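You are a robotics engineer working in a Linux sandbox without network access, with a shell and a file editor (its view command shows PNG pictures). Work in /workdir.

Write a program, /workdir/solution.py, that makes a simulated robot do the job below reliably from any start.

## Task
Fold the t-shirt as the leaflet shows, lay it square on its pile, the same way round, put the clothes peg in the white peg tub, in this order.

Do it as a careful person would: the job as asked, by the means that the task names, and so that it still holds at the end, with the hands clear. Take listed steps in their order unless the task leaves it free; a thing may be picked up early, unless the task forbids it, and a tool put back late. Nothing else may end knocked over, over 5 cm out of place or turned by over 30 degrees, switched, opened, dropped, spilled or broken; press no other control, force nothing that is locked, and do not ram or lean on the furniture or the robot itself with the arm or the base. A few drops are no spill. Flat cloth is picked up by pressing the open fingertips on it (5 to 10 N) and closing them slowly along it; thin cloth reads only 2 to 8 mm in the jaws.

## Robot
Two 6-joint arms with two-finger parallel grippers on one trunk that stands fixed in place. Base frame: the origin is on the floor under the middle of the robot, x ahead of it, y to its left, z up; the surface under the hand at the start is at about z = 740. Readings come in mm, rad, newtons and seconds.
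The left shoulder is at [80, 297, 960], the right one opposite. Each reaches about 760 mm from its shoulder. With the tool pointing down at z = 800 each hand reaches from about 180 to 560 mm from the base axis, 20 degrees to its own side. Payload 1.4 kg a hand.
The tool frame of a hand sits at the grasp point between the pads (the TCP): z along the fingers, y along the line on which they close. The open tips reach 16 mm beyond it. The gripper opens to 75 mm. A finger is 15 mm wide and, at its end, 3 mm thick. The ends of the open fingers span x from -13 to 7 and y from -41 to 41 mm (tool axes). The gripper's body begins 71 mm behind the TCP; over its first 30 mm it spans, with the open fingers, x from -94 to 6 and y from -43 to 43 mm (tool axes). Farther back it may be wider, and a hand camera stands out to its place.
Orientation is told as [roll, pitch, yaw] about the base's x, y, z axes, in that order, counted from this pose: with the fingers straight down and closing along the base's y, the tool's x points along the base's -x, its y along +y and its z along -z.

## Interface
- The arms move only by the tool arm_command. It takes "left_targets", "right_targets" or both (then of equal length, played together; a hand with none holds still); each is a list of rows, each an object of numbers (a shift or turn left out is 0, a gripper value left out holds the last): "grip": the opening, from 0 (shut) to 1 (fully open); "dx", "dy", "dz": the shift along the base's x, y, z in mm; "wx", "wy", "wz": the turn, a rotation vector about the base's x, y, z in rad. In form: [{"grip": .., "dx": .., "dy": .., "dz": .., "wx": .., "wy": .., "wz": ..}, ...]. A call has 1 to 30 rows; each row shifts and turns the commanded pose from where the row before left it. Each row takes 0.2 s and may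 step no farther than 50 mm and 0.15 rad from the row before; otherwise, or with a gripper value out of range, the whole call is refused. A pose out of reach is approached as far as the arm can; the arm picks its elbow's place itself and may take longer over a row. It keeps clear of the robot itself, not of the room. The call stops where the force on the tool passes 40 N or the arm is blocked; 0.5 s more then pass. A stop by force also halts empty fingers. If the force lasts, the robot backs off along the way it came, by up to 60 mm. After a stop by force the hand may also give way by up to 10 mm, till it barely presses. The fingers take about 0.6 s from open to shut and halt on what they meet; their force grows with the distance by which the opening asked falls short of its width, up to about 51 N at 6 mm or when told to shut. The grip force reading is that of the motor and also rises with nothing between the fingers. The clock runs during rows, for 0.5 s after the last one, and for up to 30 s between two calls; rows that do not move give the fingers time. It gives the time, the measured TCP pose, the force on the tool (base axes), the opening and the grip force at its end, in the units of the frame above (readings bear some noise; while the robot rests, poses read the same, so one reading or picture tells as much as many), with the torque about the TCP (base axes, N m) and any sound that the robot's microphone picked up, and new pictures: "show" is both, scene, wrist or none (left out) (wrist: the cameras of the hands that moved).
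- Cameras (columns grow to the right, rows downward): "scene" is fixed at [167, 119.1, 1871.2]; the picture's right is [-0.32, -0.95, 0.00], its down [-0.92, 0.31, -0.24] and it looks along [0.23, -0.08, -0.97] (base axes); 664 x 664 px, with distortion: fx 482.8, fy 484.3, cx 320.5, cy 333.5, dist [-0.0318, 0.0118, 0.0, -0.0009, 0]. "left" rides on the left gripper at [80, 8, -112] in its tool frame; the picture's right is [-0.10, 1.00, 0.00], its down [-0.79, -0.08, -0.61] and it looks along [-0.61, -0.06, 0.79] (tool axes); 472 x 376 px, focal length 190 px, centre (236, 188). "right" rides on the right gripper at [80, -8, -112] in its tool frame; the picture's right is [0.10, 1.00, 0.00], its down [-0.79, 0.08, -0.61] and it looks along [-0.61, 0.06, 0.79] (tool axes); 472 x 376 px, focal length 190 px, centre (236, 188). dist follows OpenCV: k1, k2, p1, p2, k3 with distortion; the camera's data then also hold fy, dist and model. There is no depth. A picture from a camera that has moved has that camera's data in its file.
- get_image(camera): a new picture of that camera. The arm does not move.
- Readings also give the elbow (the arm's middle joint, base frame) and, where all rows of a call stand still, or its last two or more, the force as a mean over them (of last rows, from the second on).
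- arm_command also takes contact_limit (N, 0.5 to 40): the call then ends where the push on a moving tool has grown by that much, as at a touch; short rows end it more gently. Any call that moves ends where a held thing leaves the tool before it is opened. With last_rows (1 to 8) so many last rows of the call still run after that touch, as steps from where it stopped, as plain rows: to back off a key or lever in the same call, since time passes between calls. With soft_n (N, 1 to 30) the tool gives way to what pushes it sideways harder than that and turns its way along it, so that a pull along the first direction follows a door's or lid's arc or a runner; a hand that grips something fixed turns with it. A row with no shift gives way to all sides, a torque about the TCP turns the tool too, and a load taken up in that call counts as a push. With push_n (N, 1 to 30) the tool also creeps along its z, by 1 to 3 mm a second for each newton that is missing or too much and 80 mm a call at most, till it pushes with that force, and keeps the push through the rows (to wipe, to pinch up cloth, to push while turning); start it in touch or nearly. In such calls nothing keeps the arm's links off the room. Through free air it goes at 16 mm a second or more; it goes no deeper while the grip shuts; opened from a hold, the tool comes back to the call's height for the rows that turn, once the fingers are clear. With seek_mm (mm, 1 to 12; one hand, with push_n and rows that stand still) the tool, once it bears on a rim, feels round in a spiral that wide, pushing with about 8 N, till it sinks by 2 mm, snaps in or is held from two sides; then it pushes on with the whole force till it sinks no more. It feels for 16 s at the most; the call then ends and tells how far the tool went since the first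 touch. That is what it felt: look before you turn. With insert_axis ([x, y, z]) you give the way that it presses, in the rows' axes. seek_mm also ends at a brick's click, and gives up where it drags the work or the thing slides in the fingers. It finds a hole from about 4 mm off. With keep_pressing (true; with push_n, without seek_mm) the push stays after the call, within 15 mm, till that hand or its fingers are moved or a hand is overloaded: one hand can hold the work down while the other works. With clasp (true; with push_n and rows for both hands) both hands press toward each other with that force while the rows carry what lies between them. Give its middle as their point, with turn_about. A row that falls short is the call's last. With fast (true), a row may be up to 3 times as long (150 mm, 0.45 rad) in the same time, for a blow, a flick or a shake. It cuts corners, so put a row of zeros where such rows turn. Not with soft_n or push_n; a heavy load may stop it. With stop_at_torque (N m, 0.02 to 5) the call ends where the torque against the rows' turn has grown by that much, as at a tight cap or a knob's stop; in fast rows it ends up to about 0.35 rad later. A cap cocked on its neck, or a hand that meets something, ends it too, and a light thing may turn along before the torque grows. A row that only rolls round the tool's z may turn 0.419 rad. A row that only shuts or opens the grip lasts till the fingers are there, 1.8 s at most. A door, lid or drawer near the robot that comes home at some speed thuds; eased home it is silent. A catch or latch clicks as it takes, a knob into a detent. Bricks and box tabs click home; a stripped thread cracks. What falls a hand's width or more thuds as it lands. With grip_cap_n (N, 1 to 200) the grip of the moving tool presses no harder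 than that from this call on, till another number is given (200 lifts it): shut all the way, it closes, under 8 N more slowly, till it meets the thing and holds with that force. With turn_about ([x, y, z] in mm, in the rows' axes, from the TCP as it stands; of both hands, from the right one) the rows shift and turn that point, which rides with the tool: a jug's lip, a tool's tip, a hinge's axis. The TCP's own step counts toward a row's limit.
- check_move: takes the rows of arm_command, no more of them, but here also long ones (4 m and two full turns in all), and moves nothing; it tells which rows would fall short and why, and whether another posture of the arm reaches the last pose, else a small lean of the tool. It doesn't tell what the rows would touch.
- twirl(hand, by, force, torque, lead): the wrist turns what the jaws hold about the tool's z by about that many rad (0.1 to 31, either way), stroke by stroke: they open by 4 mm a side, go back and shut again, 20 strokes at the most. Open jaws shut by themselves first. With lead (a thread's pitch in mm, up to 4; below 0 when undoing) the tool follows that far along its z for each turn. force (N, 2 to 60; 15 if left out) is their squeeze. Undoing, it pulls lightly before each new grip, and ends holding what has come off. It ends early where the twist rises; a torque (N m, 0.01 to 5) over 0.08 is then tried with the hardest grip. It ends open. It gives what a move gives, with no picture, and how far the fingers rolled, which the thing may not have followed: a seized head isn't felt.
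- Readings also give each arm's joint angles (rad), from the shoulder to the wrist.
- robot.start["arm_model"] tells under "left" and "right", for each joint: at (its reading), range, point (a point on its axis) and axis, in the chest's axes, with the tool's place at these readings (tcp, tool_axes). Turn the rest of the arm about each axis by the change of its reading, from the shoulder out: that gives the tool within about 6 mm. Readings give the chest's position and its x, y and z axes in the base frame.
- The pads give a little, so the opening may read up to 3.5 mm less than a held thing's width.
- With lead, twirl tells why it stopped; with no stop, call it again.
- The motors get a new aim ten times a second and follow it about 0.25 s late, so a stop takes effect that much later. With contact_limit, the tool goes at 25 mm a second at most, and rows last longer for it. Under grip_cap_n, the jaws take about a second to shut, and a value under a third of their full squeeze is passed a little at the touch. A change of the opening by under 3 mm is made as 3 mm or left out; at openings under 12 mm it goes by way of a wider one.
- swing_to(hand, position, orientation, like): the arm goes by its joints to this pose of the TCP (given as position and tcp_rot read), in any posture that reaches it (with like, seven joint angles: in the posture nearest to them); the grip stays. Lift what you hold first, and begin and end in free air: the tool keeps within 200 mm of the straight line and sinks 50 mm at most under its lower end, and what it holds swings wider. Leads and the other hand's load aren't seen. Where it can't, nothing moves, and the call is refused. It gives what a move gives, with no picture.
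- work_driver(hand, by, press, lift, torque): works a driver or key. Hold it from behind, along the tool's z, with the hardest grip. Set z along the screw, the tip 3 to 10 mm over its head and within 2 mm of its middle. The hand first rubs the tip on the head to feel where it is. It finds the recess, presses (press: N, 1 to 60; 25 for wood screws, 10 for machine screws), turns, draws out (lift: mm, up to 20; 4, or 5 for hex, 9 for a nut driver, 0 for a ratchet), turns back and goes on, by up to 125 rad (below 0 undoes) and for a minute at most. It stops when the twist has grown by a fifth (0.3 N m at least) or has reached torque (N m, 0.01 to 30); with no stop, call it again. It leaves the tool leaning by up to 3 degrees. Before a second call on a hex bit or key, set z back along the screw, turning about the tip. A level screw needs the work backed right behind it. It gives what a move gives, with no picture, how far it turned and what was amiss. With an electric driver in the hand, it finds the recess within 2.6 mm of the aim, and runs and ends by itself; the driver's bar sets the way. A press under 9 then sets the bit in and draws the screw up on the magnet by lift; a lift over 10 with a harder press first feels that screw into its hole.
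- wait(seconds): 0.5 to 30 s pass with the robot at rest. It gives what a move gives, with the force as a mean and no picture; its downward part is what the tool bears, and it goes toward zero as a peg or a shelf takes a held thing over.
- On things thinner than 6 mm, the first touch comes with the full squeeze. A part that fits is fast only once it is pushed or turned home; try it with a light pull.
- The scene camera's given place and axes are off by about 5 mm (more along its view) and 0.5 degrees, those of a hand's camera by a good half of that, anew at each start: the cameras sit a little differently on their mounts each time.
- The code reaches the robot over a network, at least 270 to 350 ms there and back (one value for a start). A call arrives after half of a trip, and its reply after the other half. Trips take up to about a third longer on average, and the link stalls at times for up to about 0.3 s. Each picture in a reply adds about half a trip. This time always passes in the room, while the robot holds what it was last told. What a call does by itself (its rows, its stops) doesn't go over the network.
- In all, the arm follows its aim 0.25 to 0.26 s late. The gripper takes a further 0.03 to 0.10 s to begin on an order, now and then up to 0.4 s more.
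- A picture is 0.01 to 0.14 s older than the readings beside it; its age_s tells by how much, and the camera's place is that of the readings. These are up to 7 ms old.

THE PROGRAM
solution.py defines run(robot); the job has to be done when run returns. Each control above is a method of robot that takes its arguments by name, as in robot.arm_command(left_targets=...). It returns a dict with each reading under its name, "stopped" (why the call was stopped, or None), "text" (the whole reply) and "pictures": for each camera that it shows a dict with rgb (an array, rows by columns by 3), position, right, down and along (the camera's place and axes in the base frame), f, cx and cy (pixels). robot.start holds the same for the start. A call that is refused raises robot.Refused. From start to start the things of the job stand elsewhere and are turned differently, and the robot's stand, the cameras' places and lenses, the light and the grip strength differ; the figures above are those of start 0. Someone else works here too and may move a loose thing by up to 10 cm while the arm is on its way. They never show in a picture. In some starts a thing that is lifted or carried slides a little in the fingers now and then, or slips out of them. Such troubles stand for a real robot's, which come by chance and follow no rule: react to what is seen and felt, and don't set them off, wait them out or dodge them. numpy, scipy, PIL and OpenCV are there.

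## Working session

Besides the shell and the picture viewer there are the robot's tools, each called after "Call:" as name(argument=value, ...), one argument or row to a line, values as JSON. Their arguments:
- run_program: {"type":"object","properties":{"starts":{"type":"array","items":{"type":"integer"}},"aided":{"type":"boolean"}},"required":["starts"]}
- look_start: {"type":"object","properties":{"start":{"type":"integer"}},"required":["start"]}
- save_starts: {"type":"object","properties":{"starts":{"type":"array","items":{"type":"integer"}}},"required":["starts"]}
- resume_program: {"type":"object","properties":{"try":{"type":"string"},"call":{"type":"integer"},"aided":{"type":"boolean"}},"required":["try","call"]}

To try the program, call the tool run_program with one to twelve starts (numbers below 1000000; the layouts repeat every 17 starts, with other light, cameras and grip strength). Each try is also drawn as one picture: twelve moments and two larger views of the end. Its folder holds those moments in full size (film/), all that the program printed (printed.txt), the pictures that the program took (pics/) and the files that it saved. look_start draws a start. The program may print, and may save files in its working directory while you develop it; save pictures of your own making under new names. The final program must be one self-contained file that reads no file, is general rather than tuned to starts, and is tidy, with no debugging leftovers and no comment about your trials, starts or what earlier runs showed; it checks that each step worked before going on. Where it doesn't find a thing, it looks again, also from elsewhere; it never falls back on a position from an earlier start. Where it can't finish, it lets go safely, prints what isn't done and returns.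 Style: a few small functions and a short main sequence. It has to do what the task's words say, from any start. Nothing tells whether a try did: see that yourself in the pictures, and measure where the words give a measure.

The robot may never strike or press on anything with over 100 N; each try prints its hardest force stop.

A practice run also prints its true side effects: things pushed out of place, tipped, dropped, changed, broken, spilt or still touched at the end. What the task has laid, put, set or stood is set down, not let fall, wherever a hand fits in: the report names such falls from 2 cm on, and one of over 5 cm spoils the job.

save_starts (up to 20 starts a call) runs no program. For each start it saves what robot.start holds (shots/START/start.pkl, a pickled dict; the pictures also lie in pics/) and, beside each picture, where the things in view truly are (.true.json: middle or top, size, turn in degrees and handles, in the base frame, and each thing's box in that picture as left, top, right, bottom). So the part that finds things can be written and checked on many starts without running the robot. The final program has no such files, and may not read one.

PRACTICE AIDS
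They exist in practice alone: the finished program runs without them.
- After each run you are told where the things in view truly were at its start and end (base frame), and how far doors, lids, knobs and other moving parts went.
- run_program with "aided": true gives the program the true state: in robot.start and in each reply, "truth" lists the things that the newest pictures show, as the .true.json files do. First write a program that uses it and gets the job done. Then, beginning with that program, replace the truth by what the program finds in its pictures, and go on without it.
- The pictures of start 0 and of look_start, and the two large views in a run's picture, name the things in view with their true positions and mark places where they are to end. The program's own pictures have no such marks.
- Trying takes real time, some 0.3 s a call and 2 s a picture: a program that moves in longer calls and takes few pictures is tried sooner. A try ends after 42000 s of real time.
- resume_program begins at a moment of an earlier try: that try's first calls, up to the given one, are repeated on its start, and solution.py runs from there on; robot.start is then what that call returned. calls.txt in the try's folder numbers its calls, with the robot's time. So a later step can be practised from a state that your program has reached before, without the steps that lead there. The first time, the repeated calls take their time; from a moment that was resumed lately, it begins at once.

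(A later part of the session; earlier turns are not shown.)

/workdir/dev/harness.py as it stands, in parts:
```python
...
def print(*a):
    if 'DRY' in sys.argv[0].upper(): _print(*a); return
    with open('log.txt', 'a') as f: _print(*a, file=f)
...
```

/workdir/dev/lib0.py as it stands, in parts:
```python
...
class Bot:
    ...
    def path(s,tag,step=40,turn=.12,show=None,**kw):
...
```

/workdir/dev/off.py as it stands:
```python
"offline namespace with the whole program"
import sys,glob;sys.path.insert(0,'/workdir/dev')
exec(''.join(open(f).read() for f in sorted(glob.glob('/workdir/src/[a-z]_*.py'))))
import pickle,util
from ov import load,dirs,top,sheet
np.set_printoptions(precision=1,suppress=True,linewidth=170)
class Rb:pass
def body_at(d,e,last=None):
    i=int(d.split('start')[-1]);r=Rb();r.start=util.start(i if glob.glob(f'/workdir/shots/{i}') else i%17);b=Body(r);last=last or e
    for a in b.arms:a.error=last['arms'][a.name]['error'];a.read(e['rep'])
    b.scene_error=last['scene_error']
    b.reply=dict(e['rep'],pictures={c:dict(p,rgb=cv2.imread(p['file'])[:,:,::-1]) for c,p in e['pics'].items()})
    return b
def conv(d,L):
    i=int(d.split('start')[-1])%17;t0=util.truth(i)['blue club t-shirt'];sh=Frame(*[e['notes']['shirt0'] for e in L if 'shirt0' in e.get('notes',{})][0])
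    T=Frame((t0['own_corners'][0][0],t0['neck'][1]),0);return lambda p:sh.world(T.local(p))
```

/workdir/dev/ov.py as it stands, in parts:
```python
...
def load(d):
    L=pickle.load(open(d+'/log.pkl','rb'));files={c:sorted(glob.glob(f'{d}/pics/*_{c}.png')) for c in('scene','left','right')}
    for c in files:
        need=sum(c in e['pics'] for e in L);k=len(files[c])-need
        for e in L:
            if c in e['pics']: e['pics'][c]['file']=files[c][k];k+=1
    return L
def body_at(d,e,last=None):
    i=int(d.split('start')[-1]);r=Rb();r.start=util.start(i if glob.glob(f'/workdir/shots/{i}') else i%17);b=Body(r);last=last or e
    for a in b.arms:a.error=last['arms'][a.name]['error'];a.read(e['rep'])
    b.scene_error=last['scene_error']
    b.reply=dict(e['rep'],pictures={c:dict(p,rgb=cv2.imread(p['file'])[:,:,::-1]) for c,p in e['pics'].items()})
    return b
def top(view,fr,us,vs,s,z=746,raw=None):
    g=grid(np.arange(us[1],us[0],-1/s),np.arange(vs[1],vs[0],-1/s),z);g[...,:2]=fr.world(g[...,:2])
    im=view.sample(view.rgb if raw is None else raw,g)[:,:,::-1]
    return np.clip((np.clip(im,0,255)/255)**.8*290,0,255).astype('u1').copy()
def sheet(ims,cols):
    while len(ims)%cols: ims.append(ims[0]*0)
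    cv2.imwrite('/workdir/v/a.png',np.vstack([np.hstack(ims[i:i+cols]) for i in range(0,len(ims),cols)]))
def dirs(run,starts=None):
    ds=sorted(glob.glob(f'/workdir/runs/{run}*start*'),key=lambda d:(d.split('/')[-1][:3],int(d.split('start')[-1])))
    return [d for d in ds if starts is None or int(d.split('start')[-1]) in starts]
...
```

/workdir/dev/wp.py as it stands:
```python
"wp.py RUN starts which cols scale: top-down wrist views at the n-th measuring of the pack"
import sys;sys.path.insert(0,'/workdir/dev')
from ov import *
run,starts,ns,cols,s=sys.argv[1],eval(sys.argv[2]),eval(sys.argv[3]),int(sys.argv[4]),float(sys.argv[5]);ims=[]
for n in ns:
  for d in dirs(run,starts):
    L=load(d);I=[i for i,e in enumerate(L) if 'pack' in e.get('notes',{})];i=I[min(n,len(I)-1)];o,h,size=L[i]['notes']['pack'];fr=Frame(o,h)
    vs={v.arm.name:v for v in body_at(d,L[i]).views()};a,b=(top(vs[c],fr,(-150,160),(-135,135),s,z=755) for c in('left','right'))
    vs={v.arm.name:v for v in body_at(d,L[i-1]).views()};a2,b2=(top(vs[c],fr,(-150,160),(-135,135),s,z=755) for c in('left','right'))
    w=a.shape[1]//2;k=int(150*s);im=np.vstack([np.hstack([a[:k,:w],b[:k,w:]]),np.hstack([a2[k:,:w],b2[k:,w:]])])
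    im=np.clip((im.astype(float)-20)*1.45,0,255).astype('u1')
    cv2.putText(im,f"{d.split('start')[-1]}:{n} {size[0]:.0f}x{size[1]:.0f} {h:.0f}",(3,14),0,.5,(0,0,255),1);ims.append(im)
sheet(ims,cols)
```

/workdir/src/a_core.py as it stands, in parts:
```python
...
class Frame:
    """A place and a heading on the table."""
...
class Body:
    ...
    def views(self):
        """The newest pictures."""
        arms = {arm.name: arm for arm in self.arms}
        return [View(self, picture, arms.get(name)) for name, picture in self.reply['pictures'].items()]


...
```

View /workdir/v/a.png

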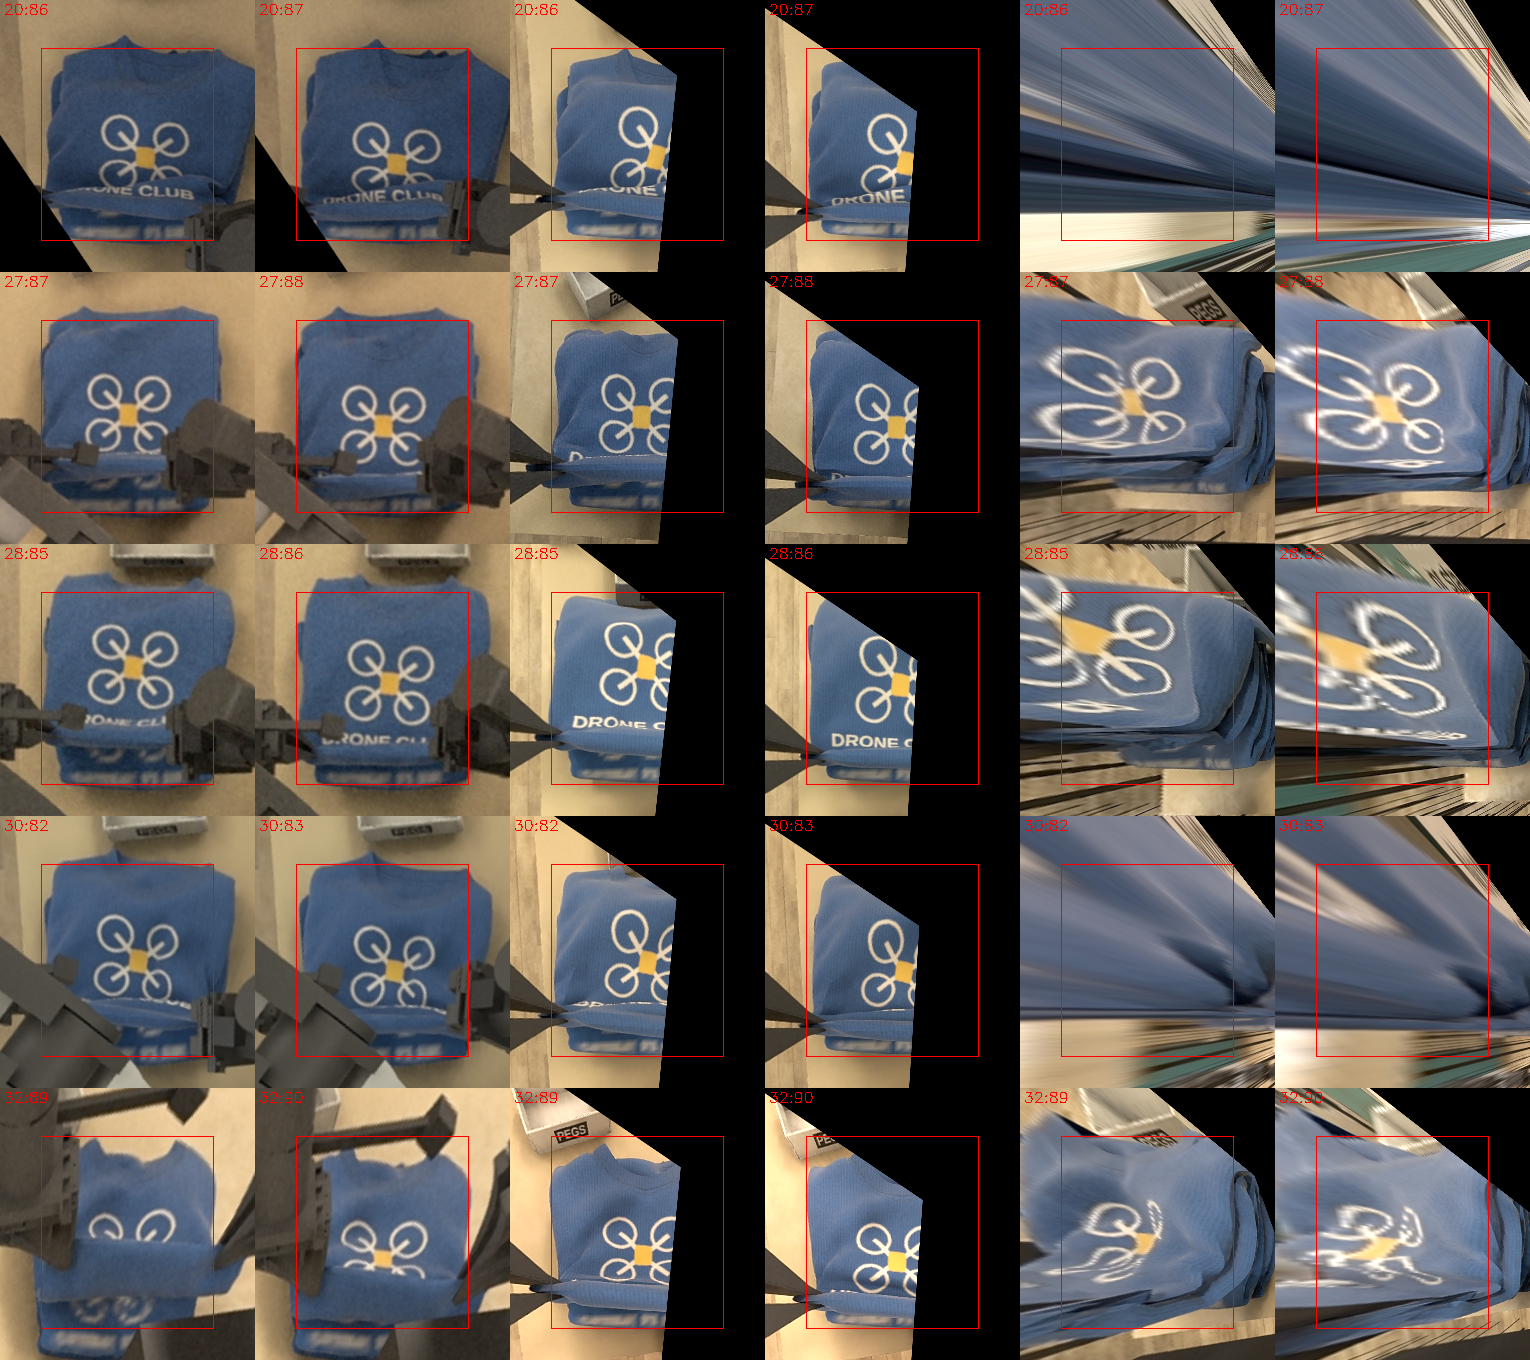

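```bash
cd /workdir && grep -n "pack \|pile \|not done" runs/018_start32/log.txt | cut -c1-200; cat dev/lg.py | head -30; awk '/pile \[/{f=1} f' runs/018_start32/log.txt | head -48 | cut -c1-260
```

```text
110:   pack [396.3  13.3] 1.6 [230.6 204.2]
126:   pack [358.5  36.3] -12.4 [234.6 202.4]
134:   pile [313.  396.2] -8.8 [220.4 201.7] [274.7 404.1] true (array([316.9, 401.1]), -7.0)
167:   pile [307.  395.4] -8.2 [214.4 210.1] None true (array([316.9, 401.1]), -7.0)
168:not done the t-shirt does not lie face up on its pile
170:   on pile laid middle [-24.8  -3.3] corners [-135.   97. -141. -105.   85. -102.   92.   97.] top 812.0 neck [93.9 -9.6] fit [-3.3 -5.5]
import sys;from ov import *
np.set_printoptions(precision=0,suppress=True,linewidth=200)
for d in dirs(sys.argv[1]):
    L=pickle.load(open(d+'/log.pkl','rb'));out=[]
    for i,e in enumerate(L):
        if e['who']=='pinch' and L[i-1]['who']=='pinch':
            n=e['moved'][0];m=lambda e:e['arms'][n]['tip']-e['arms'][n]['goal'][0];r=e['rep']
            tilt=np.degrees(np.arcsin(-e['arms'][n]['axes'][2,0]))
            print(d.split('start')[-1],n[0],'x%.0f tilt%.0f'%(e['arms'][n]['tip'][0],tilt),'hov',m(L[i-2]),'press',m(L[i-1]),'F',np.array(L[i-1]['rep'][n+'_contact_force']),'shut',m(e),r[n+'_gripper_width'],round(r[n+'_gripper_force']),'| carried',m(L[i+1]),L[i+1]['rep'][n+'_gripper_width'],'end',m(L[i+2]),'T',round(L[i+3]['T']-L[i-4]['T']))
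   pile [313.  396.2] -8.8 [220.4 201.7] [274.7 404.1] true (array([316.9, 401.1]), -7.0)
 79 travel    t=237.0 T=12413 l tip [438.8 127.1 889.3] miss [-8.6 -0.4 -0.7] F [-0.2, 0.1, 2.9] w 74.9 0.0 
 79 travel    t=237.0 T=12413 r tip [393.5 -91.1 880.6] miss [-7.5 -7.3 -9.4] F [0.5, -0.6, 2.6] w 74.9 0.1 
 80 travel    t=238.4 T=12417 l tip [470.6  93.6 854.5] miss [-8.1 -1.4  0.5] F [-8.6, 4.4, -0.3] w 50.5 0.1 
 80 travel    t=238.4 T=12417 r tip [435.  -72.4 844.4] miss [-8.  -5.  -9.6] F [-6.4, -1.3, 0.0] w 51.2 0.0 
 81 hover     t=240.5 T=12423 l tip [471.5  92.4 798.3] miss [-7.2 -2.6 -0.7] F [1.1, 1.2, 3.0] w 50.5 0.1 
 81 hover     t=240.5 T=12423 r tip [438.5 -70.9 792. ] miss [-4.5 -3.4 -7. ] F [0.1, -0.1, 3.2] w 51.2 0.0 
 82 hover     t=242.3 T=12480 l tip [465.2  96.7 776.7] miss [-13.5   1.7  -9.3] F [-2.7, 0.7, 2.4] w 50.5 0.0 
 82 hover     t=242.3 T=12480 r tip [440.2 -66.5 785.3] miss [-2.8  1.  -0.7] F [0.5, -0.9, 2.9] w 51.2 0.1 
 83 hover     t=243.9 T=12585 l tip [468.5  98.3 771. ] miss [-10.2   3.3  -7. ] F [0.2, -0.2, 2.9] w 50.5 0.1 
 83 hover     t=243.9 T=12585 r tip [442.  -66.3 776.9] miss [-1.   1.2 -1.1] F [-0.8, -0.1, 2.7] w 51.2 0.1 
 84 hover     t=245.6 T=12676 l tip [467.9  98.5 765.1] miss [-10.8   3.5  -6.9] F [-0.5, -1.0, 2.8] w 50.5 0.0 
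 84 hover     t=245.6 T=12676 r tip [443.5 -67.8 771.2] miss [ 0.5 -0.3 -0.8] F [0.0, 0.7, 2.9] w 51.2 0.0 
 85 pinch     t=249.9 T=13049 l tip [453.8  99.7 746. ] miss [-0.  -0.8  0. ] F [6.2, -1.6, 7.3] w 6.6 41.7 
 85 pinch     t=249.9 T=13049 r tip [429.2 -63.  745.5] miss [11.1 -1.  -0.5] F [5.5, 0.3, 3.3] w 8.2 54.9 
 86 pinch_end t=251.7 T=13212 l tip [449.7  99.6 750.9] miss [-4.1 -0.9 -5.1] F [0.4, -0.9, -3.0] w 6.6 41.4 
 86 pinch_end t=251.7 T=13212 r tip [419.6 -61.2 756.6] miss [1.5 0.8 0.6] F [-0.3, -0.5, -4.1] w 8.2 54.2 
 87 lead      t=255.5 T=13489 l tip [ 344.   130.1 1018.8] miss [-12.    4.   -0.8] F [3.5, -1.0, 2.1] w 6.6 39.8 
 87 lead      t=255.5 T=13489 r tip [ 315.7  -41.7 1023.1] miss [-8.7  3.8  3.5] F [0.3, 0.1, -4.3] w 7.6 51.7 
 88 lead      t=259.2 T=13703 l tip [ 411.7  464.2 1006.1] miss [ -8.7  -3.6 -13.5] F [-5.1, -8.7, -3.9] w 6.6 41.2 
 88 lead      t=259.2 T=13703 r tip [ 387.1  295.4 1019.5] miss [-12.7   0.9  -0. ] F [-4.3, -12.1, -4.7] w 7.6 50.5 
 89 lead      t=264.0 T=13982 l tip [257.4 490.5 830. ] miss [-8.2 -1.2 -2.1] F [0.8, -1.5, 1.9] w 6.3 39.7 
 89 lead      t=264.0 T=13982 r tip [239.2 323.7 841.2] miss [-5.7  5.3  9.1] F [-2.1, -3.0, 0.2] w 7.3 49.8 
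 90 lead      t=266.9 T=14158 l tip [246.8 491.3 810.9] miss [-4.1 -2.6  1.9] F [-0.8, -1.3, 3.8] w 6.3 40.5 
 90 lead      t=266.9 T=14158 r tip [229.1 325.3 812.2] miss [-1.   4.5  3.2] F [-4.7, -11.7, 0.7] w 7.3 49.7 
 91 lead      t=269.2 T=14297 l tip [244.1 494.  797.1] miss [ 0.1 -1.1  2.1] F [0.6, -1.0, 6.5] w 6.3 40.3 
 91 lead      t=269.2 T=14297 r tip [223.9 332.1 806. ] miss [ 0.6 10.3 11. ] F [1.6, 2.6, 4.6] w 7.3 50.2 
 92 let_go    t=271.2 T=14397 l tip [238.6 495.1 794.1] miss [0. 0. 0.] F [-0.5, 0.3, 0.5] w 23.8 0.0 NOT OK
 92 let_go    t=271.2 T=14397 r tip [218.7 328.3 800.2] miss [0. 0. 0.] F [-3.5, -8.6, -0.9] w 26.1 0.1 NOT OK
    !! stopped in row 4 (right hand): the arm was blocked (arm near the robot's body); the commanded pose is now the measured one
 93 travel    t=280.2 T=14744 r tip [ 250.3 -469.5 1006. ] miss [0.3 0.5 6. ] F [5.4, -2.7, 3.5] w 74.9 0.0 
 94 travel    t=284.3 T=14843 l tip [ 269.5  404.6 1018. ] miss [1.  1.5 2. ] F [0.0, -0.1, -4.0] w 74.9 0.0 
 95 travel    t=286.5 T=14904 l tip [ 384.8  385.3 1011.7] miss [-2.3  0.7 -4.3] F [-7.7, -1.6, -4.4] w 74.9 0.0 
   pile [307.  395.4] -8.2 [214.4 210.1] None true (array([316.9, 401.1]), -7.0)
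not done the t-shirt does not lie face up on its pile
 96 travel    t=289.8 T=14979 l tip [ 323.8   58.8 1000.3] miss [-6.2 -1.2  0.3] F [-5.3, 6.5, -4.7] w 74.9 0.1 
   on pile laid middle [-24.8  -3.3] corners [-135.   97. -141. -105.   85. -102.   92.   97.] top 812.0 neck [93.9 -9.6] fit [-3.3 -5.5]
 97 travel    t=293.3 T=15061 l tip [422.6 396.7 991.3] miss [2.6 6.7 1.3] F [-8.1, -2.3, -4.4] w 74.9 0.0 
     spot white_votes [545. 465.] 100 0.73
     spot white_votes [545. 467.] 100 0.83
   see peg tub (array([545., 467.]), np.int64(100)) true (array([545.6, 472. ]), -80.0)
 98 travel    t=295.4 T=15110 l tip [426.7 423.2 965.3] miss [-0.1 -3.1  0.3] F [-9.2, -2.9, -4.5] w 74.9 0.0 
     spot white_votes [545. 470.] 100 0.67
     spot white_votes [543. 470.] 100 0.75
   see peg tub (array([543., 470.]), np.int64(100)) true (array([545.6, 472. ]), -80.0)
 99 travel    t=297.9 T=15161 l tip [ 250.1  469.3 1002.7] miss [ 0.1 -0.7  2.7] F [3.9, 3.9, 2.4] w 74.9 0.1 
100 travel    t=300.7 T=15213 r tip [ 343.8 -256.6  990.8] miss [3.8 3.4 0.8] F [-6.4, -0.4, -3.8] w 74.9 0.0 
   see clothes (array([ 309.6, -232.3]), np.float64(152.1)) true (array([ 311. , -233.8]), -27.0)
```

```bash
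cd /workdir && awk '/not done the end/{f=1} f' runs/018_start37/log.txt | grep -v "^ *[0-9]* *travel\|^ *[0-9]* *hover" | head -70 | cut -c1-200
```

```text
not done the end of the t-shirt could not be picked up
 64 finish    t=186.4 T=11794 r tip [316.3 -34.9 775.4] miss [2.1 3.1 5.4] F [0.6, -0.2, -4.0] w 3.4 12.9 
 65 finish    t=188.5 T=11857 r tip [323.4 -29.3 862.5] miss [7.1 5.6 7.1] F [0.5, -1.6, -3.0] w 37.4 0.0 
     spot white_votes [620. 455.] 90 0.57
     spot white_votes [624. 455.] 96 0.64
   see peg tub (array([624., 455.]), np.int64(96)) true (array([626.9, 457.7]), -82.0)
     spot white_votes [625. 455.] 100 0.66
     spot white_votes [627. 457.] 97 0.77
   see peg tub (array([627., 457.]), np.int64(97)) true (array([626.9, 457.7]), -82.0)
   see clothes (array([ 387. , -178.8]), np.float64(155.6)) true (array([ 394. , -179.1]), -24.0)
   white_around False
   see clothes (array([ 383.8, -172.7]), np.float64(157.7)) true (array([ 394. , -179.1]), -24.0)
 72 pick_peg  t=209.2 T=11937 r tip [ 384.3 -173.2  791.9] miss [ 0.5 -0.5  1.9] F [0.4, -0.3, 1.8] w 48.8 0.1 
   see clothes (array([ 383.6, -171.6]), np.float64(160.3)) true (array([ 394. , -179.1]), -24.0)
 73 pick_peg  t=211.2 T=11945 r tip [ 383.6 -172.6  759.6] miss [ 0.1 -1.  -1.4] F [1.4, 0.2, 2.1] w 48.8 0.1 
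 74 pick_peg  t=212.8 T=11951 r tip [ 385.4 -171.   746.3] miss [1.9 0.6 1.3] F [1.3, -1.9, 3.1] w 48.8 0.1 
 75 pick_peg  t=214.6 T=11958 r tip [ 382.9 -171.5  743.8] miss [-0.6  0.1 -1.2] F [1.7, -1.3, 3.1] w 18.7 0.0 
 76 pick_peg  t=216.1 T=11966 r tip [ 387.4 -169.7  795.3] miss [3.8 1.9 0.3] F [0.3, -1.0, -3.0] w 16.4 24.5 
 80 set_down  t=224.4 T=12089 r tip [341.9  24.6 746.9] miss [1.9 4.6 1.9] F [-0.6, 1.8, 6.1] w 16.4 24.6 
 81 set_down  t=227.2 T=12246 r tip [342.3  22.8 852.5] miss [ 2.3  2.8 -2.5] F [-0.2, -0.1, -2.4] w 30.4 0.1 
   see clothes (array([350.3,  30.9]), np.float64(-179.1)) true (array([352.3,  25.8]), -4.0)
   white_around False
   see clothes (array([355.3,  26.6]), np.float64(177.0)) true (array([352.3,  25.8]), -4.0)
 85 pick_peg  t=240.3 T=12291 l tip [356.4  27.2 792.7] miss [1.  0.6 2.7] F [0.9, -0.6, 2.8] w 49.1 0.0 
   see clothes (array([355.4,  25. ]), np.float64(176.7)) true (array([352.3,  25.8]), -4.0)
 86 pick_peg  t=242.2 T=12313 l tip [354.   27.8 759.9] miss [-1.4  2.8 -1.1] F [-0.5, 1.3, 2.9] w 49.1 0.0 
 87 pick_peg  t=243.9 T=12366 l tip [352.4  26.4 746.6] miss [-3.   1.4  1.6] F [-4.2, 4.7, 5.4] w 49.1 0.4 
 88 pick_peg  t=245.9 T=12488 l tip [352.7  27.3 745.8] miss [-2.7  2.3  0.8] F [-2.1, 2.7, 6.3] w 23.0 24.2 
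 89 pick_peg  t=247.4 T=12576 l tip [359.6  21.1 793.8] miss [ 4.2 -3.9 -1.2] F [-0.6, 0.3, -3.6] w 23.0 24.1 
   tub_below True
 96 set_down  t=263.3 T=12646 l tip [626.6 456.8 750.3] miss [-0.4 -0.2  2.3] F [-10.0, -3.8, 3.3] w 23.0 24.7 
 97 set_down  t=266.0 T=12656 l tip [636.4 458.2 865.4] miss [9.4 1.2 7.4] F [-6.1, -2.6, -1.2] w 37.1 0.1 
   see clothes (array([642.2, 462.8]), np.float64(86.8)) true (array([633.8, 464.7]), 90.0)
   white_around False
   see clothes (array([635.1, 467.3]), np.float64(90.6)) true (array([633.8, 464.7]), 90.0)
100 pick_peg  t=277.7 T=12694 l tip [632.1 466.4 786.2] miss [-2.9 -0.9 -3.8] F [1.3, 0.3, 3.4] w 47.9 0.1 
   see clothes (array([635.3, 462.1]), np.float64(92.3)) true (array([633.8, 464.7]), 90.0)
101 pick_peg  t=279.7 T=12701 l tip [634.6 461.  761. ] miss [-0.7 -1.1 -0. ] F [0.9, 2.3, 2.6] w 47.9 0.0 
102 pick_peg  t=281.4 T=12708 l tip [638.8 462.7 757.9] miss [ 3.5  0.6 12.9] F [-11.7, -5.8, 7.1] w 47.9 0.1 
103 pick_peg  t=283.3 T=12720 l tip [646.7 465.7 753.7] miss [11.4  3.6  8.7] F [-5.1, -2.2, 5.0] w 19.4 18.9 
104 pick_peg  t=285.6 T=12728 l tip [637.7 462.7 792. ] miss [ 2.4  0.6 -3. ] F [-0.3, -0.3, -3.9] w 17.6 25.5 
   tub_below True
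109 set_down  t=295.3 T=12776 l tip [631.2 458.3 756.8] miss [4.2 1.3 8.8] F [-6.9, -2.5, 7.3] w 17.5 25.1 
110 set_down  t=298.3 T=12787 l tip [637.  459.4 863.8] miss [10.   2.4  5.8] F [-9.5, -3.6, -1.4] w 31.5 0.1 
   see clothes (array([640.7, 461.1]), np.float64(92.6)) true (array([636.8, 462.7]), 97.0)
   white_around False
   see clothes (array([638.1, 465.5]), np.float64(99.1)) true (array([636.8, 462.7]), 97.0)
113 pick_peg  t=310.0 T=12830 l tip [635.9 464.4 788.8] miss [-2.2 -1.1 -1.2] F [0.9, 1.6, 2.7] w 47.5 0.0 
   see clothes (array([638.9, 463.6]), np.float64(100.2)) true (array([636.8, 462.7]), 97.0)
114 pick_peg  t=312.0 T=12840 l tip [640.3 465.1 763.8] miss [1.4 1.5 2.8] F [-1.3, 0.8, 4.4] w 47.5 0.0 
115 pick_peg  t=313.8 T=12850 l tip [648.  466.6 758.7] miss [ 9.2  3.  13.7] F [-5.8, -1.9, 5.8] w 47.3 0.1 
116 pick_peg  t=315.5 T=12859 l tip [644.8 464.9 751.2] miss [5.9 1.3 6.2] F [-5.1, -1.4, 6.6] w 22.0 20.8 
117 pick_peg  t=317.7 T=12870 l tip [638.1 461.1 795.5] miss [-0.8 -2.5  0.5] F [-1.1, -0.2, -2.3] w 18.4 22.4 
   tub_below True
122 set_down  t=328.0 T=12920 l tip [632.5 458.9 756.9] miss [5.5 1.9 8.9] F [4.4, 2.2, 6.3] w 18.4 22.4 
123 set_down  t=330.9 T=12936 l tip [633.7 458.2 866.3] miss [6.7 1.2 8.3] F [-10.0, -4.0, -0.4] w 32.4 0.0 
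   see clothes (array([635.8, 453.8]), np.float64(92.2)) true (array([632.9, 455.7]), 98.0)
   white_around False
   see clothes (array([634.7, 458.8]), np.float64(99.1)) true (array([632.9, 455.7]), 98.0)
126 pick_peg  t=341.9 T=12975 l tip [633.2 459.5 785.3] miss [-1.5  0.7 -4.7] F [-0.4, 0.5, 2.7] w 49.7 0.0 
   see clothes (array([633.9, 455.9]), np.float64(101.2)) true (array([632.9, 455.7]), 98.0)
127 pick_peg  t=344.1 T=12984 l tip [635.3 454.8 765.2] miss [ 1.4 -1.1  4.2] F [-3.6, -0.4, 3.7] w 49.7 0.1 
128 pick_peg  t=345.8 T=12993 l tip [643.7 459.5 758.8] miss [ 9.8  3.6 13.8] F [-1.4, 0.5, 5.6] w 49.5 0.1 
129 pick_peg  t=347.5 T=13002 l tip [638.7 457.9 750.7] miss [4.7 2.  5.7] F [2.8, 1.8, 6.5] w 22.0 14.3 
130 pick_peg  t=349.2 T=13011 l tip [636.3 456.3 793.3] miss [ 2.4  0.4 -1.7] F [-2.2, 0.4, -3.4] w 18.4 24.8 
   tub_below True
135 set_down  t=359.1 T=13058 l tip [630.6 459.  757. ] miss [3.6 2.  9. ] F [-5.3, -1.6, 6.7] w 18.4 24.8 
136 set_down  t=362.0 T=13072 l tip [634.7 459.4 869.3] miss [ 7.7  2.4 11.3] F [-10.8, -3.7, -0.1] w 32.4 0.0 
not done the clothes peg could not be put in the tub
```

```bash
cd /workdir && for s in 20 22 23 26 27 28 30 31 32 33 37 40; do grep -B1 '!!' runs/018_start$s/log.txt | grep -v '^--' | cut -c1-190 | sed "s/^/$s /"; done
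```

```text
20  49 pinch     t=147.3 T=10564 r tip [304.4 -33.1 740.9] miss [0. 0. 0.] F [1.1, 1.5, 1.3] w 2.9 51.6 NOT OK
20     !! stopped in row 13 (left hand): the force on the tool passed its limit at 40 N (the readings are from after the stop); the commanded pose is now the measured one
20  56 pinch     t=161.0 T=11028 l tip [294.9 124.6 746.6] miss [0. 0. 0.] F [-0.1, -0.2, 3.7] w 41.0 0.4 NOT OK
20     !! stopped in row 5 (left hand): the force on the tool passed its limit at 40 N (the readings are from after the stop); the commanded pose is now the measured one
22  57 pinch     t=167.2 T=10891 r tip [293.6 -59.4 741.8] miss [0. 0. 0.] F [-1.3, -1.3, 2.9] w 41.1 0.1 NOT OK
22     !! stopped in row 5 (right hand): the force on the tool passed its limit at 40 N (the readings are from after the stop); the commanded pose is now the measured one
23  54 pinch     t=162.3 T=11143 l tip [288.  121.1 738.8] miss [0. 0. 0.] F [-0.3, 0.1, 2.3] w 25.8 0.4 NOT OK
23     !! stopped in row 9 (left hand): the force on the tool passed its limit at 40 N (the readings are from after the stop); the commanded pose is now the measured one
26  49 pinch     t=147.0 T=10573 r tip [ 285.3 -180.9  742.2] miss [0. 0. 0.] F [-1.7, 0.7, 3.4] w 35.5 0.3 NOT OK
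26     !! stopped in row 5 (right hand): the force on the tool passed its limit at 40 N (the readings are from after the stop); the commanded pose is now the measured one
27  51 pinch     t=146.8 T=10529 r tip [283.3 -58.8 744.9] miss [0. 0. 0.] F [-1.0, -0.8, 2.8] w 35.5 0.6 NOT OK
27     !! stopped in row 5 (right hand): the force on the tool passed its limit at 40 N (the readings are from after the stop); the commanded pose is now the measured one
30  51 pinch     t=150.4 T=10656 r tip [290.8 -58.  743.6] miss [0. 0. 0.] F [0.6, 0.4, 1.3] w 6.5 5.5 NOT OK
30     !! stopped in row 10 (right hand): the force on the tool passed its limit at 40 N (the readings are from after the stop); the commanded pose is now the measured one
31  49 pinch     t=148.3 T=10596 r tip [263.3 -62.8 744.9] miss [0. 0. 0.] F [-0.2, -1.0, 3.7] w 35.4 0.8 NOT OK
31     !! stopped in row 5 (right hand): the force on the tool passed its limit at 40 N (the readings are from after the stop); the commanded pose is now the measured one
31  62 pinch     t=177.3 T=10772 r tip [265.5 -62.7 747. ] miss [0. 0. 0.] F [-1.2, -1.2, 5.1] w 47.1 0.9 NOT OK
31     !! stopped in row 5 (right hand): the force on the tool passed its limit at 40 N (the readings are from after the stop); the commanded pose is now the measured one
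32  50 pinch     t=149.5 T=10631 r tip [291.2 -75.3 745.3] miss [0. 0. 0.] F [-1.4, -0.8, 4.2] w 35.0 0.0 NOT OK
32     !! stopped in row 5 (left hand): the force on the tool passed its limit at 40 N (the readings are from after the stop); the commanded pose is now the measured one
32  57 pinch     t=166.5 T=10986 r tip [291.4 -71.5 743.2] miss [0. 0. 0.] F [1.3, 1.9, -0.6] w 9.6 0.3 NOT OK
32     !! stopped in row 12 (left hand): the force on the tool passed its limit at 40 N (the readings are from after the stop); the commanded pose is now the measured one
32  92 let_go    t=271.2 T=14397 r tip [218.7 328.3 800.2] miss [0. 0. 0.] F [-3.5, -8.6, -0.9] w 26.1 0.1 NOT OK
32     !! stopped in row 4 (right hand): the arm was blocked (arm near the robot's body); the commanded pose is now the measured one
37  48 pinch     t=149.6 T=10561 r tip [293.6 -47.2 744.2] miss [0. 0. 0.] F [-1.0, -2.1, 3.8] w 34.9 0.4 NOT OK
37     !! stopped in row 5 (left hand): the force on the tool passed its limit at 40 N (the readings are from after the stop); the commanded pose is now the measured one
40  48 pinch     t=143.9 T=10575 r tip [288.9 -49.1 744.2] miss [0. 0. 0.] F [-0.8, -1.3, 3.6] w 35.1 0.2 NOT OK
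40     !! stopped in row 5 (right hand): the force on the tool passed its limit at 40 N (the readings are from after the stop); the commanded pose is now the measured one
```

```bash
cd /workdir && cat dev/harness.py dev/raw.py dev/dr.sh; sed -n 1,200p dev/dry.py
```

```text
# ================================================================ DEV HARNESS
import pickle, time, sys
np.set_printoptions(precision=1, suppress=True, linewidth=170)
LOG = []
_print = print
def print(*a):
    if 'DRY' in sys.argv[0].upper(): _print(*a); return
    with open('log.txt', 'a') as f: _print(*a, file=f)
_move = Body.move
def _logged(self, ways, step=36.0, show='none', settle=False, **options):
    who = getattr(_logged, 'who', None) or sys._getframe(1).f_code.co_name
    ok = _move(self, ways, step, show, settle, **options)
    r = self.reply
    LOG.append(dict(who=who, ok=ok, t=r['t'], T=time.time(), moved=[a.name for a in ways],
                    arms={a.name: dict(q=a.q, order=a.order, aim=a.aim, lag=a.lag, slack=a.slack, tip=a.tip, axes=a.axes, goal=tuple(a.goal), error=a.error) for a in self.arms},
                    scene_error=self.scene_error, rep={k: v for k, v in r.items() if k != 'pictures'},
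                    pics={c: {k: v for k, v in p.items() if k != 'rgb'} for c, p in r['pictures'].items()}))
    for a in ways:
        print(f"{len(LOG):3d} {who[:9]:9s} t={r['t']:.1f} T={time.time()%1e5:.0f} {a.name[0]} tip", a.tip, 'miss', a.tip - a.goal.tip, 'F', r[a.name + '_contact_force'], 'w', a.width, a.squeeze, '' if ok else 'NOT OK')
    odd = [l for l in r['text'].split('\n') if any(w in l for w in ('stopped', 'reach', 'leant', 'sound', 'struck', 'thud'))]
    if odd: print('    !!', ' | '.join(odd)[:400])
    pickle.dump(LOG, open('log.pkl', 'wb'))
    return ok
Body.move = _logged
def note(k, v):
    LOG[-1].setdefault('notes', {})[k] = v; pickle.dump(LOG, open('log.pkl', 'wb'))
def true_shirt(reply):
    return ([t for t in reply.get('truth', []) if 'club' in t['name']] or [t for e in LOG[::-1] for t in e['rep'].get('truth', []) if 'club' in t['name']] or [None])[0]
def which(robot):
    p = np.array(robot.start['pictures']['scene']['position'])
    return min(CAMS, key=lambda k: np.abs(CAMS[k] - p).sum())
def stage(body, frame, u0, u1, w=104):
    if type(body.robot).__name__ == 'Fake':
        body.robot.paint([frame.world([(u0, -w), (u1, -w), (u1, w), (u0, w)])])
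        true_shirt(body.robot.start)['neck'] = list(frame.world((u1, 0)))
"raw.py RUN 'start:index:cam,...' cols scale"
import sys;sys.path.insert(0,'/workdir/dev')
from ov import *
run,cols,s=sys.argv[1],int(sys.argv[3]),float(sys.argv[4]);ims=[];Ls={}
for it in sys.argv[2].split(','):
    st,i,c=it.split(':');c={'l':'left','r':'right','s':'scene'}[c]
    if st not in Ls: Ls[st]=load(dirs(run,[int(st)])[-1])
    im=cv2.imread(Ls[st][int(i)-1]['pics'][c]['file']);im=cv2.resize(im,(int(472*s),int(376*s)) if c!='scene' or 1 else None,interpolation=cv2.INTER_AREA)
    cv2.putText(im,it,(3,18),0,.6,(0,0,255),2);ims.append(im)
sheet(ims,cols)
#!/bin/bash
python /workdir/dev/dry.py "$@" 2>&1 | awk '/==|!!!|short|   q|REFUSED|Error|Trace|pack|strip|File|not done/{print;next} {split($0,a,"miss \\[");split(a[2],b,"]");n=split(b[1],c," ");m=0;for(i=1;i<=n;i++){v=c[i]<0?-c[i]:c[i];if(v>m)m=v}; if(m>6&&$2!="pinch"&&$2!="scoop"&&$2!="shove")print}' | cut -c1-170
"kinematic dry run with a flat synthetic picture"
import sys,importlib.util
sys.path.insert(0,'/workdir/dev')
from kin import *
from fit0 import POLY
class Fake:
    class Refused(Exception):pass
    def __init__(s,i):
        s.start=start(i); T={**truth(i%17),**truth(i)}; s.start['truth']=list(T.values()); s.k={h:Kin(s.start['arm_model'][h]) for h in('left','right')}
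        s.q={h:s.k[h].at.copy() for h in s.k}; s.c={h:s.k[h].fk(s.q[h]) for h in s.k}; s.t=0; s.g={h:1 for h in s.k}
        import re;PILES=eval(re.search(r'PILES = (\{.*?\})',open('/workdir/dev/h2.py').read(),re.S).group(1));s.pile=PILES[i%17]
        u=T.get('peg tub') or T['white peg tub'];s.tub=(*(u.get('centre') or u['top'])[:2],u['yaw']);s.peg=(*T['clothes peg']['centre'][:2],T['clothes peg']['yaw']);s.held=None
        t=T['blue club t-shirt'];s.org=np.array([t['own_corners'][0][0],t['neck'][1]]);s.paint([POLY+s.org])
        s.mount={h:(s.c[h][1].T@(s.start['pictures'][h]['position']-s.c[h][0]),Rm(s.start['pictures'][h])@s.c[h][1]) for h in s.k}
        s.start['pictures']={c:s.pic(c) for c in('scene','left','right')}
    def paint(s,polys):
        s.tex=np.full((1200,1800,3),(215,180,130),'u1')
        for p in polys: cv2.fillPoly(s.tex,[((p+[0,900])[:,::-1]*16).round().astype('i4')],(50,90,150),cv2.LINE_AA,4)
    def things(s,p,uv,d,img):
        def rect(z,pose,u0,u1,w,col):
            G=(p['position']+d*((z-p['position'][2])/np.minimum(d[:,2:],-.01)))[:,:2]-pose[:2];a=np.radians(pose[2]);u=G@[np.cos(a),np.sin(a)];v=G@[-np.sin(a),np.cos(a)]
            img.reshape(-1,3)[(u>u0)&(u<u1)&(abs(v)<w)]=col
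        for z in 744,758,772: rect(z,s.tub,-62,62,42,(235,225,215))
        if not s.held: rect(749,s.peg,-37,37,10,(170,30,30))
        rect(772,s.pile,-112,112,101,(50,90,150));rect(781,s.pile,-75,-5,35,(235,225,215))
    def pic(s,c):
        p=dict(s.start['pictures'][c])
        if c!='scene':
            P,R=s.k[c].fk(s.q[c]);p['position']=P+R@s.mount[c][0];p['right'],p['down'],p['along']=s.mount[c][1]@R.T
        h,w=p['rgb'].shape[:2];uv=np.stack(np.meshgrid(np.arange(w),np.arange(h)),-1).reshape(-1,2)
        d=ray(p,uv);G=p['position']+d*((742-p['position'][2])/np.minimum(d[:,2:],-.01));G=G.reshape(h,w,3).astype('f4')
        p['rgb']=cv2.remap(s.tex,G[...,1]+900,G[...,0],cv2.INTER_LINEAR)
        s.things(p,uv,d,p['rgb'])
        if c!='scene':p['rgb'][200:]=40
        return p
    def arm_command(s,**a):
        n=0;moved=[]
        for h in s.k:
            worst=0
            for r in a.get(h+'_targets',[]):
                d=np.array([r.get(k,0) for k in('dx','dy','dz')]);w=np.array([r.get(k,0) for k in('wx','wy','wz')])
                m=3 if a.get('fast') else 1
                assert np.linalg.norm(d)<=50.01*m and np.linalg.norm(w)<=.1501*m,(d,w)
                s.g[h]=r.get('grip',s.g[h]); assert 0<=s.g[h]<=1
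                s.c[h]=(s.c[h][0]+d,Rot.from_rotvec(w).as_matrix()@s.c[h][1])
                q,e=s.k[h].ik(*s.c[h],s.q[h]);worst=max(worst,e)
                fr=np.radians([0.42,1.4,.85,.85,.77,.85]);s.q[h]=np.clip(s.q[h],q-fr,q+fr)
                P,R=s.k[h].fk(s.q[h])
                if s.g[h]<.03 and not s.held and np.linalg.norm(P-[*s.peg[:2],760])<25: s.held=h
                if s.held==h and s.g[h]>.1: s.held=None;s.peg=(*(P+16*R[:,2])[:2],np.degrees(np.arctan2(R[1,0],R[0,0])));print('   q peg set',s.peg,P,'tub',s.tub)
            n=max(n,len(a.get(h+'_targets',[])))
            if h+'_targets' in a: moved.append(h)
            if worst>2: print('   !!!',h,'short by',round(worst),s.q[h])
        assert 1<=n<=30
        s.t+=.2*n+.9
        cams={'both':['scene']+moved,'scene':['scene'],'wrist':moved}.get(a.get('show'),[])
        o=dict(t=s.t,stopped=None,text='',pictures={c:s.pic(c) for c in cams},truth=s.start['truth'])
        for h in s.k:
            p,R=s.k[h].fk(s.q[h])
            o.update({h+'_position':p.tolist(),h+'_tcp_rot':Rot.from_matrix(R@R0).as_euler('xyz').tolist(),h+'_contact_force':[0,0,0],h+'_gripper_width':max(20 if s.held==h else 6,75*s.g[h]),h+'_gripper_force':50*(s.g[h]<.03),h+'_joint angles':np.insert(s.q[h],2,0).tolist()})
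        return o
if __name__=='__main__':
    import os;os.chdir('/tmp')
    sp=importlib.util.spec_from_file_location('s','/workdir/solution.py');m=importlib.util.module_from_spec(sp);sp.loader.exec_module(m)
    for i in sys.argv[1:]: print('== start',i);f=Fake(int(i));m.run(f);print('== time',f.t)
```

```bash
cd /workdir && cat > dev/hl.py <<'E'
import sys,pickle,glob,numpy as np
for R in sys.argv[1:]:
  rows=[]
  for d in sorted(glob.glob(f'/workdir/runs/{R}_start*'),key=lambda s:int(s.split('start')[-1])):
    try:L=pickle.load(open(d+'/log.pkl','rb'))
    except Exception: continue
    stop=0
    for i,e in enumerate(L):
        if e['who']=='lead' : break
        if e['who']=='fold_hem' and L[i-1]['who']!='pinch' and L[i-1]['who']!='travel' and i>0 and any(x['who']=='pinch' for x in L[i-3:i]) : break
        if e['who']=='pinch' and len(e['moved'])==2 and not e['ok']: stop=1
        if e['who']=='pinch' and len(e['moved'])==2 and L[i+1]['who']!='pinch':
            for h in e['moved']:
                a=e['arms'][h];lean=np.degrees(np.arcsin(abs(a['goal'][1][2,1])))
                rows.append((round(lean),L[i+1]['rep'][h+'_gripper_width'],stop,round((a['tip']-a['goal'][0])[0])))
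            break
  for l in sorted({r[0] for r in rows}):
    r=[x for x in rows if x[0]==l];print(R,'lean',l,'stops',sum(x[2] for x in r)//2,'/',len(r)//2,'w',sorted(x[1] for x in r),'missx',np.median([x[3] for x in r]))
E
python dev/hl.py 007 010 012 013 014 015 016 018
```

```text
007 lean 0 stops 2 / 8 w [0.0, 0.0, 0.0, 1.2, 1.5, 1.9, 2.1, 2.9, 3.3, 3.5, 3.5, 3.6, 3.6, 3.8, 4.1, 4.2] missx -4.5
007 lean 1 stops 0 / 0 w [2.2] missx 0.0
007 lean 2 stops 0 / 0 w [2.4] missx 0.0
012 lean 3 stops 0 / 2 w [2.5, 3.2, 3.9, 3.9] missx -5.0
012 lean 6 stops 0 / 9 w [0.0, 0.0, 1.5, 2.0, 2.8, 2.9, 3.0, 3.1, 3.1, 3.2, 3.2, 3.2, 3.4, 4.0, 4.2, 4.4, 4.8, 4.9] missx -4.0
012 lean 9 stops 0 / 1 w [3.2, 4.6] missx -3.0
014 lean 6 stops 3 / 3 w [0.0, 1.3, 2.2, 2.9, 3.2, 3.4] missx 0.0
014 lean 7 stops 0 / 9 w [1.4, 1.7, 1.8, 1.8, 1.9, 2.2, 2.2, 2.7, 2.8, 3.1, 3.3, 3.4, 3.4, 3.6, 4.0, 4.2, 4.2, 4.6] missx -5.0
016 lean 9 stops 1 / 12 w [1.9, 2.0, 2.0, 2.0, 2.2, 2.4, 2.4, 2.4, 2.7, 2.8, 2.8, 2.9, 3.4, 3.4, 3.6, 3.6, 3.8, 3.8, 3.8, 4.0, 4.1, 4.2, 4.4, 4.5] missx -6.0
018 lean 13 stops 8 / 12 w [0.0, 0.0, 0.0, 0.0, 1.5, 1.6, 1.8, 2.0, 2.0, 2.1, 2.3, 2.3, 2.4, 2.6, 2.7, 2.7, 2.7, 2.8, 2.9, 3.1, 3.2, 3.4, 3.6, 3.8] missx -6.0
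```

```bash
cd /workdir && python - <<'E'
import sys;sys.path.insert(0,'/workdir/dev')
from off import *
d=dirs('018',[37])[0];L=load(d)
print([(i+1,e['who']) for i,e in enumerate(L) if i>94 and e['pics']])
E
python dev/raw.py 018 37:98:l,37:99:l,37:111:l,37:112:l,37:124:l,37:125:l 3 1.0
```

```text
[(98, 'travel'), (99, 'travel'), (100, 'pick_peg'), (105, 'travel'), (111, 'travel'), (112, 'travel'), (113, 'pick_peg'), (118, 'travel'), (124, 'travel'), (125, 'travel'), (126, 'pick_peg'), (131, 'travel')]
```

View /workdir/v/a.png

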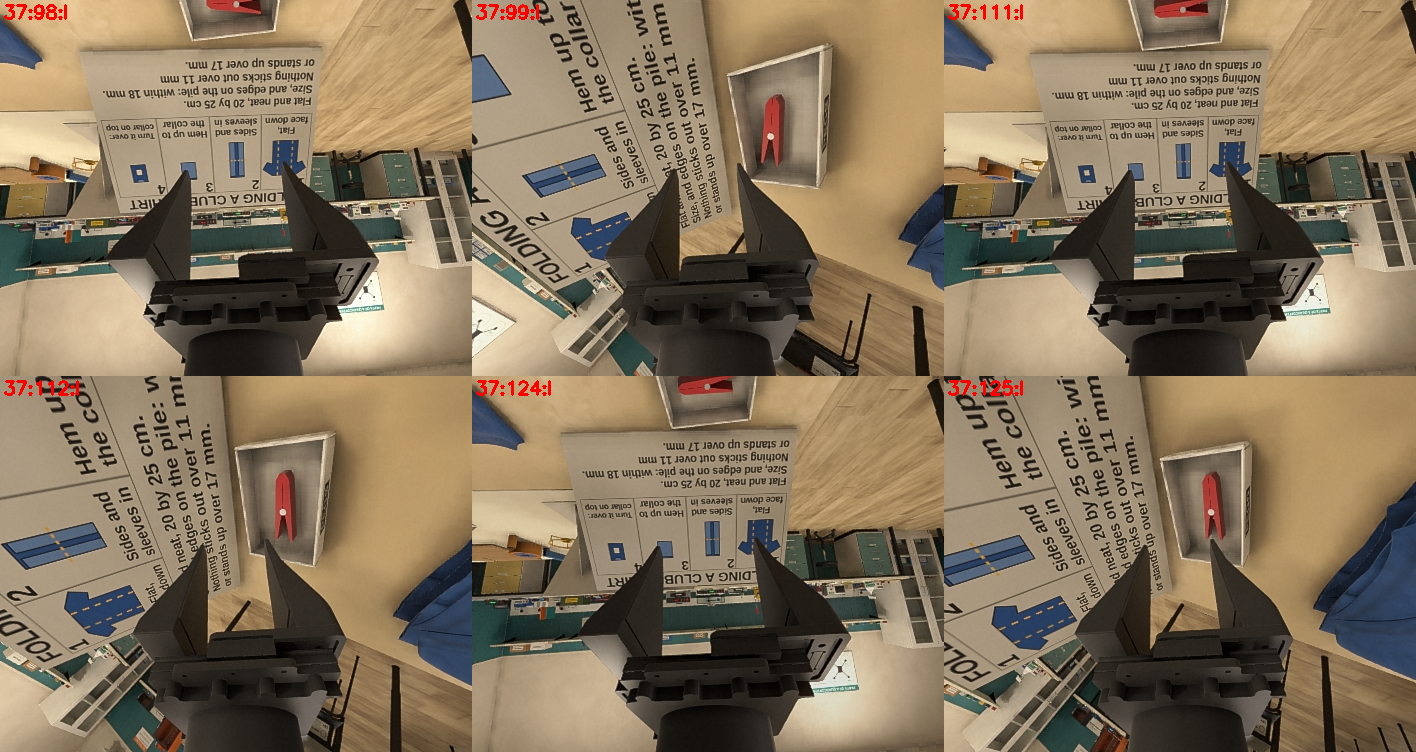

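```bash
cd /workdir && python dev/wp.py 018 "[20,22,23,26,27,28,30,32,33,40]" "[1]" 5 1.15
```

```text
(no output)
```

View /workdir/v/a.png

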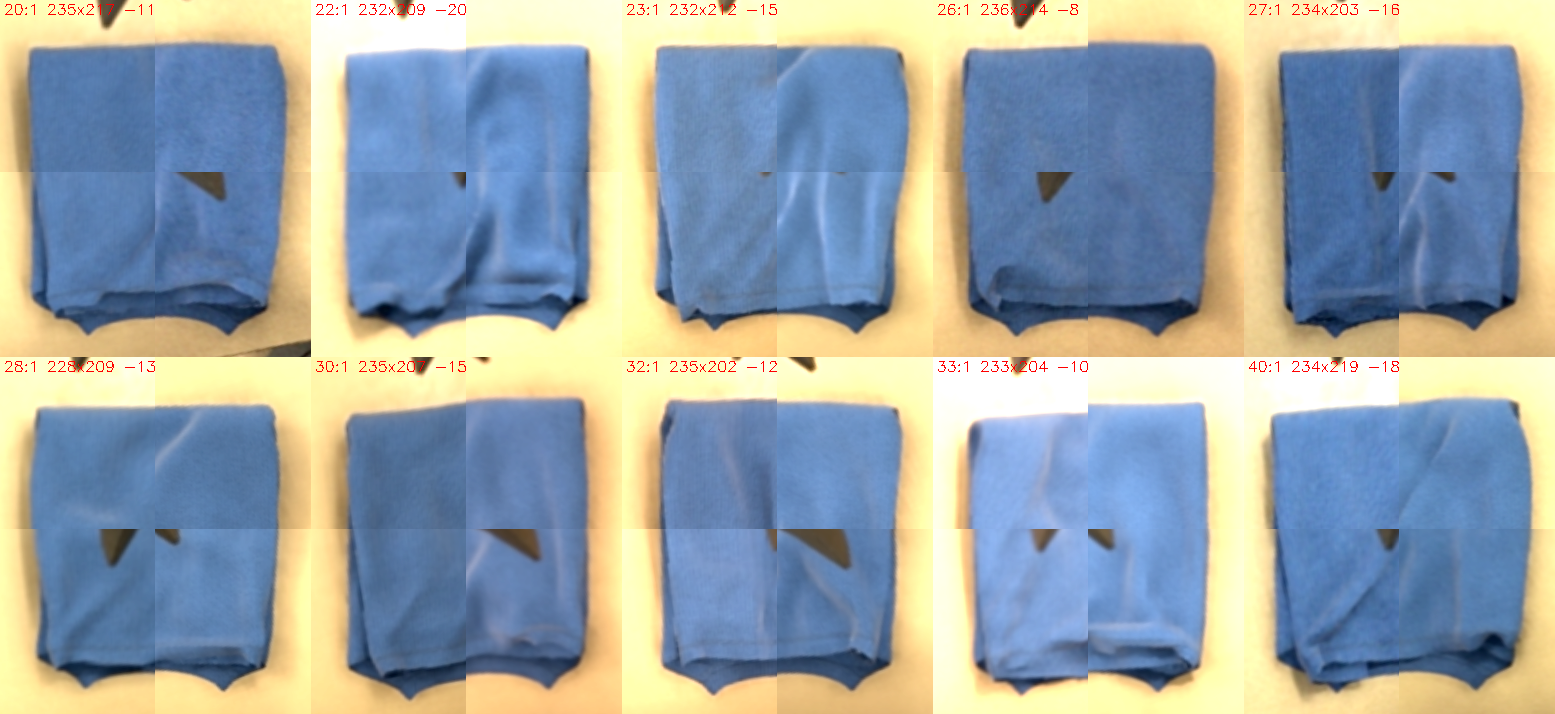

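```bash
cd /workdir && cat > dev/sv.py <<'E'
"sv.py RUN starts cols scale: top-down wrist views of the strip at its first measuring"
import sys;sys.path.insert(0,'/workdir/dev')
from ov import *
run,starts,cols,s=sys.argv[1],eval(sys.argv[2]),int(sys.argv[3]),float(sys.argv[4]);ims=[]
for d in dirs(run,starts):
    L=load(d);I=[i for i,e in enumerate(L) if 'strip' in e.get('notes',{})];i=I[0];o,h,size=L[i]['notes']['strip'];fr=Frame(o,h)
    vs={v.arm.name:v for v in body_at(d,L[i]).views()};a,b=(top(vs[c],fr,(-260,275),(-125,125),s,z=750) for c in('left','right'))
    vs={v.arm.name:v for v in body_at(d,L[i-1]).views()};a2,b2=(top(vs[c],fr,(-260,275),(-125,125),s,z=750) for c in('left','right'))
    w=a.shape[1]//2;k=int(300*s);im=np.vstack([np.hstack([a[:k,:w],b[:k,w:]]),np.hstack([a2[k:,:w],b2[k:,w:]])])
    im=np.clip((im.astype(float)-20)*1.45,0,255).astype('u1')
    cv2.putText(im,f"{d.split('start')[-1]} {size[0]:.0f}x{size[1]:.0f}",(3,14),0,.5,(0,0,255),1);ims.append(im)
sheet(ims,cols)
E
python dev/sv.py 018 None 6 1.05; grep -h "strip \[" runs/018*/log.txt | awk '{print $(NF-1),$NF}' | tr '\n' ' '
```

```text
[475.5 210.7] [471.2 209.8] [478.2 211.5] [477.8 193.8] [475.3 207.2] 208. ] 207. ] [481.5 203.3] [474.4 204.5] 198. ] [469.8 203.9] [471.3 198.3] [475.2 200.6] 197. ] 198. ] [503.2 205.9] [473.4 201.5] [479.5 198.5] [478.8 204.7] 201. ] [475.8 210.7] [473. 205.3] [472.7 210.5] [472.5 209.2] 
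```

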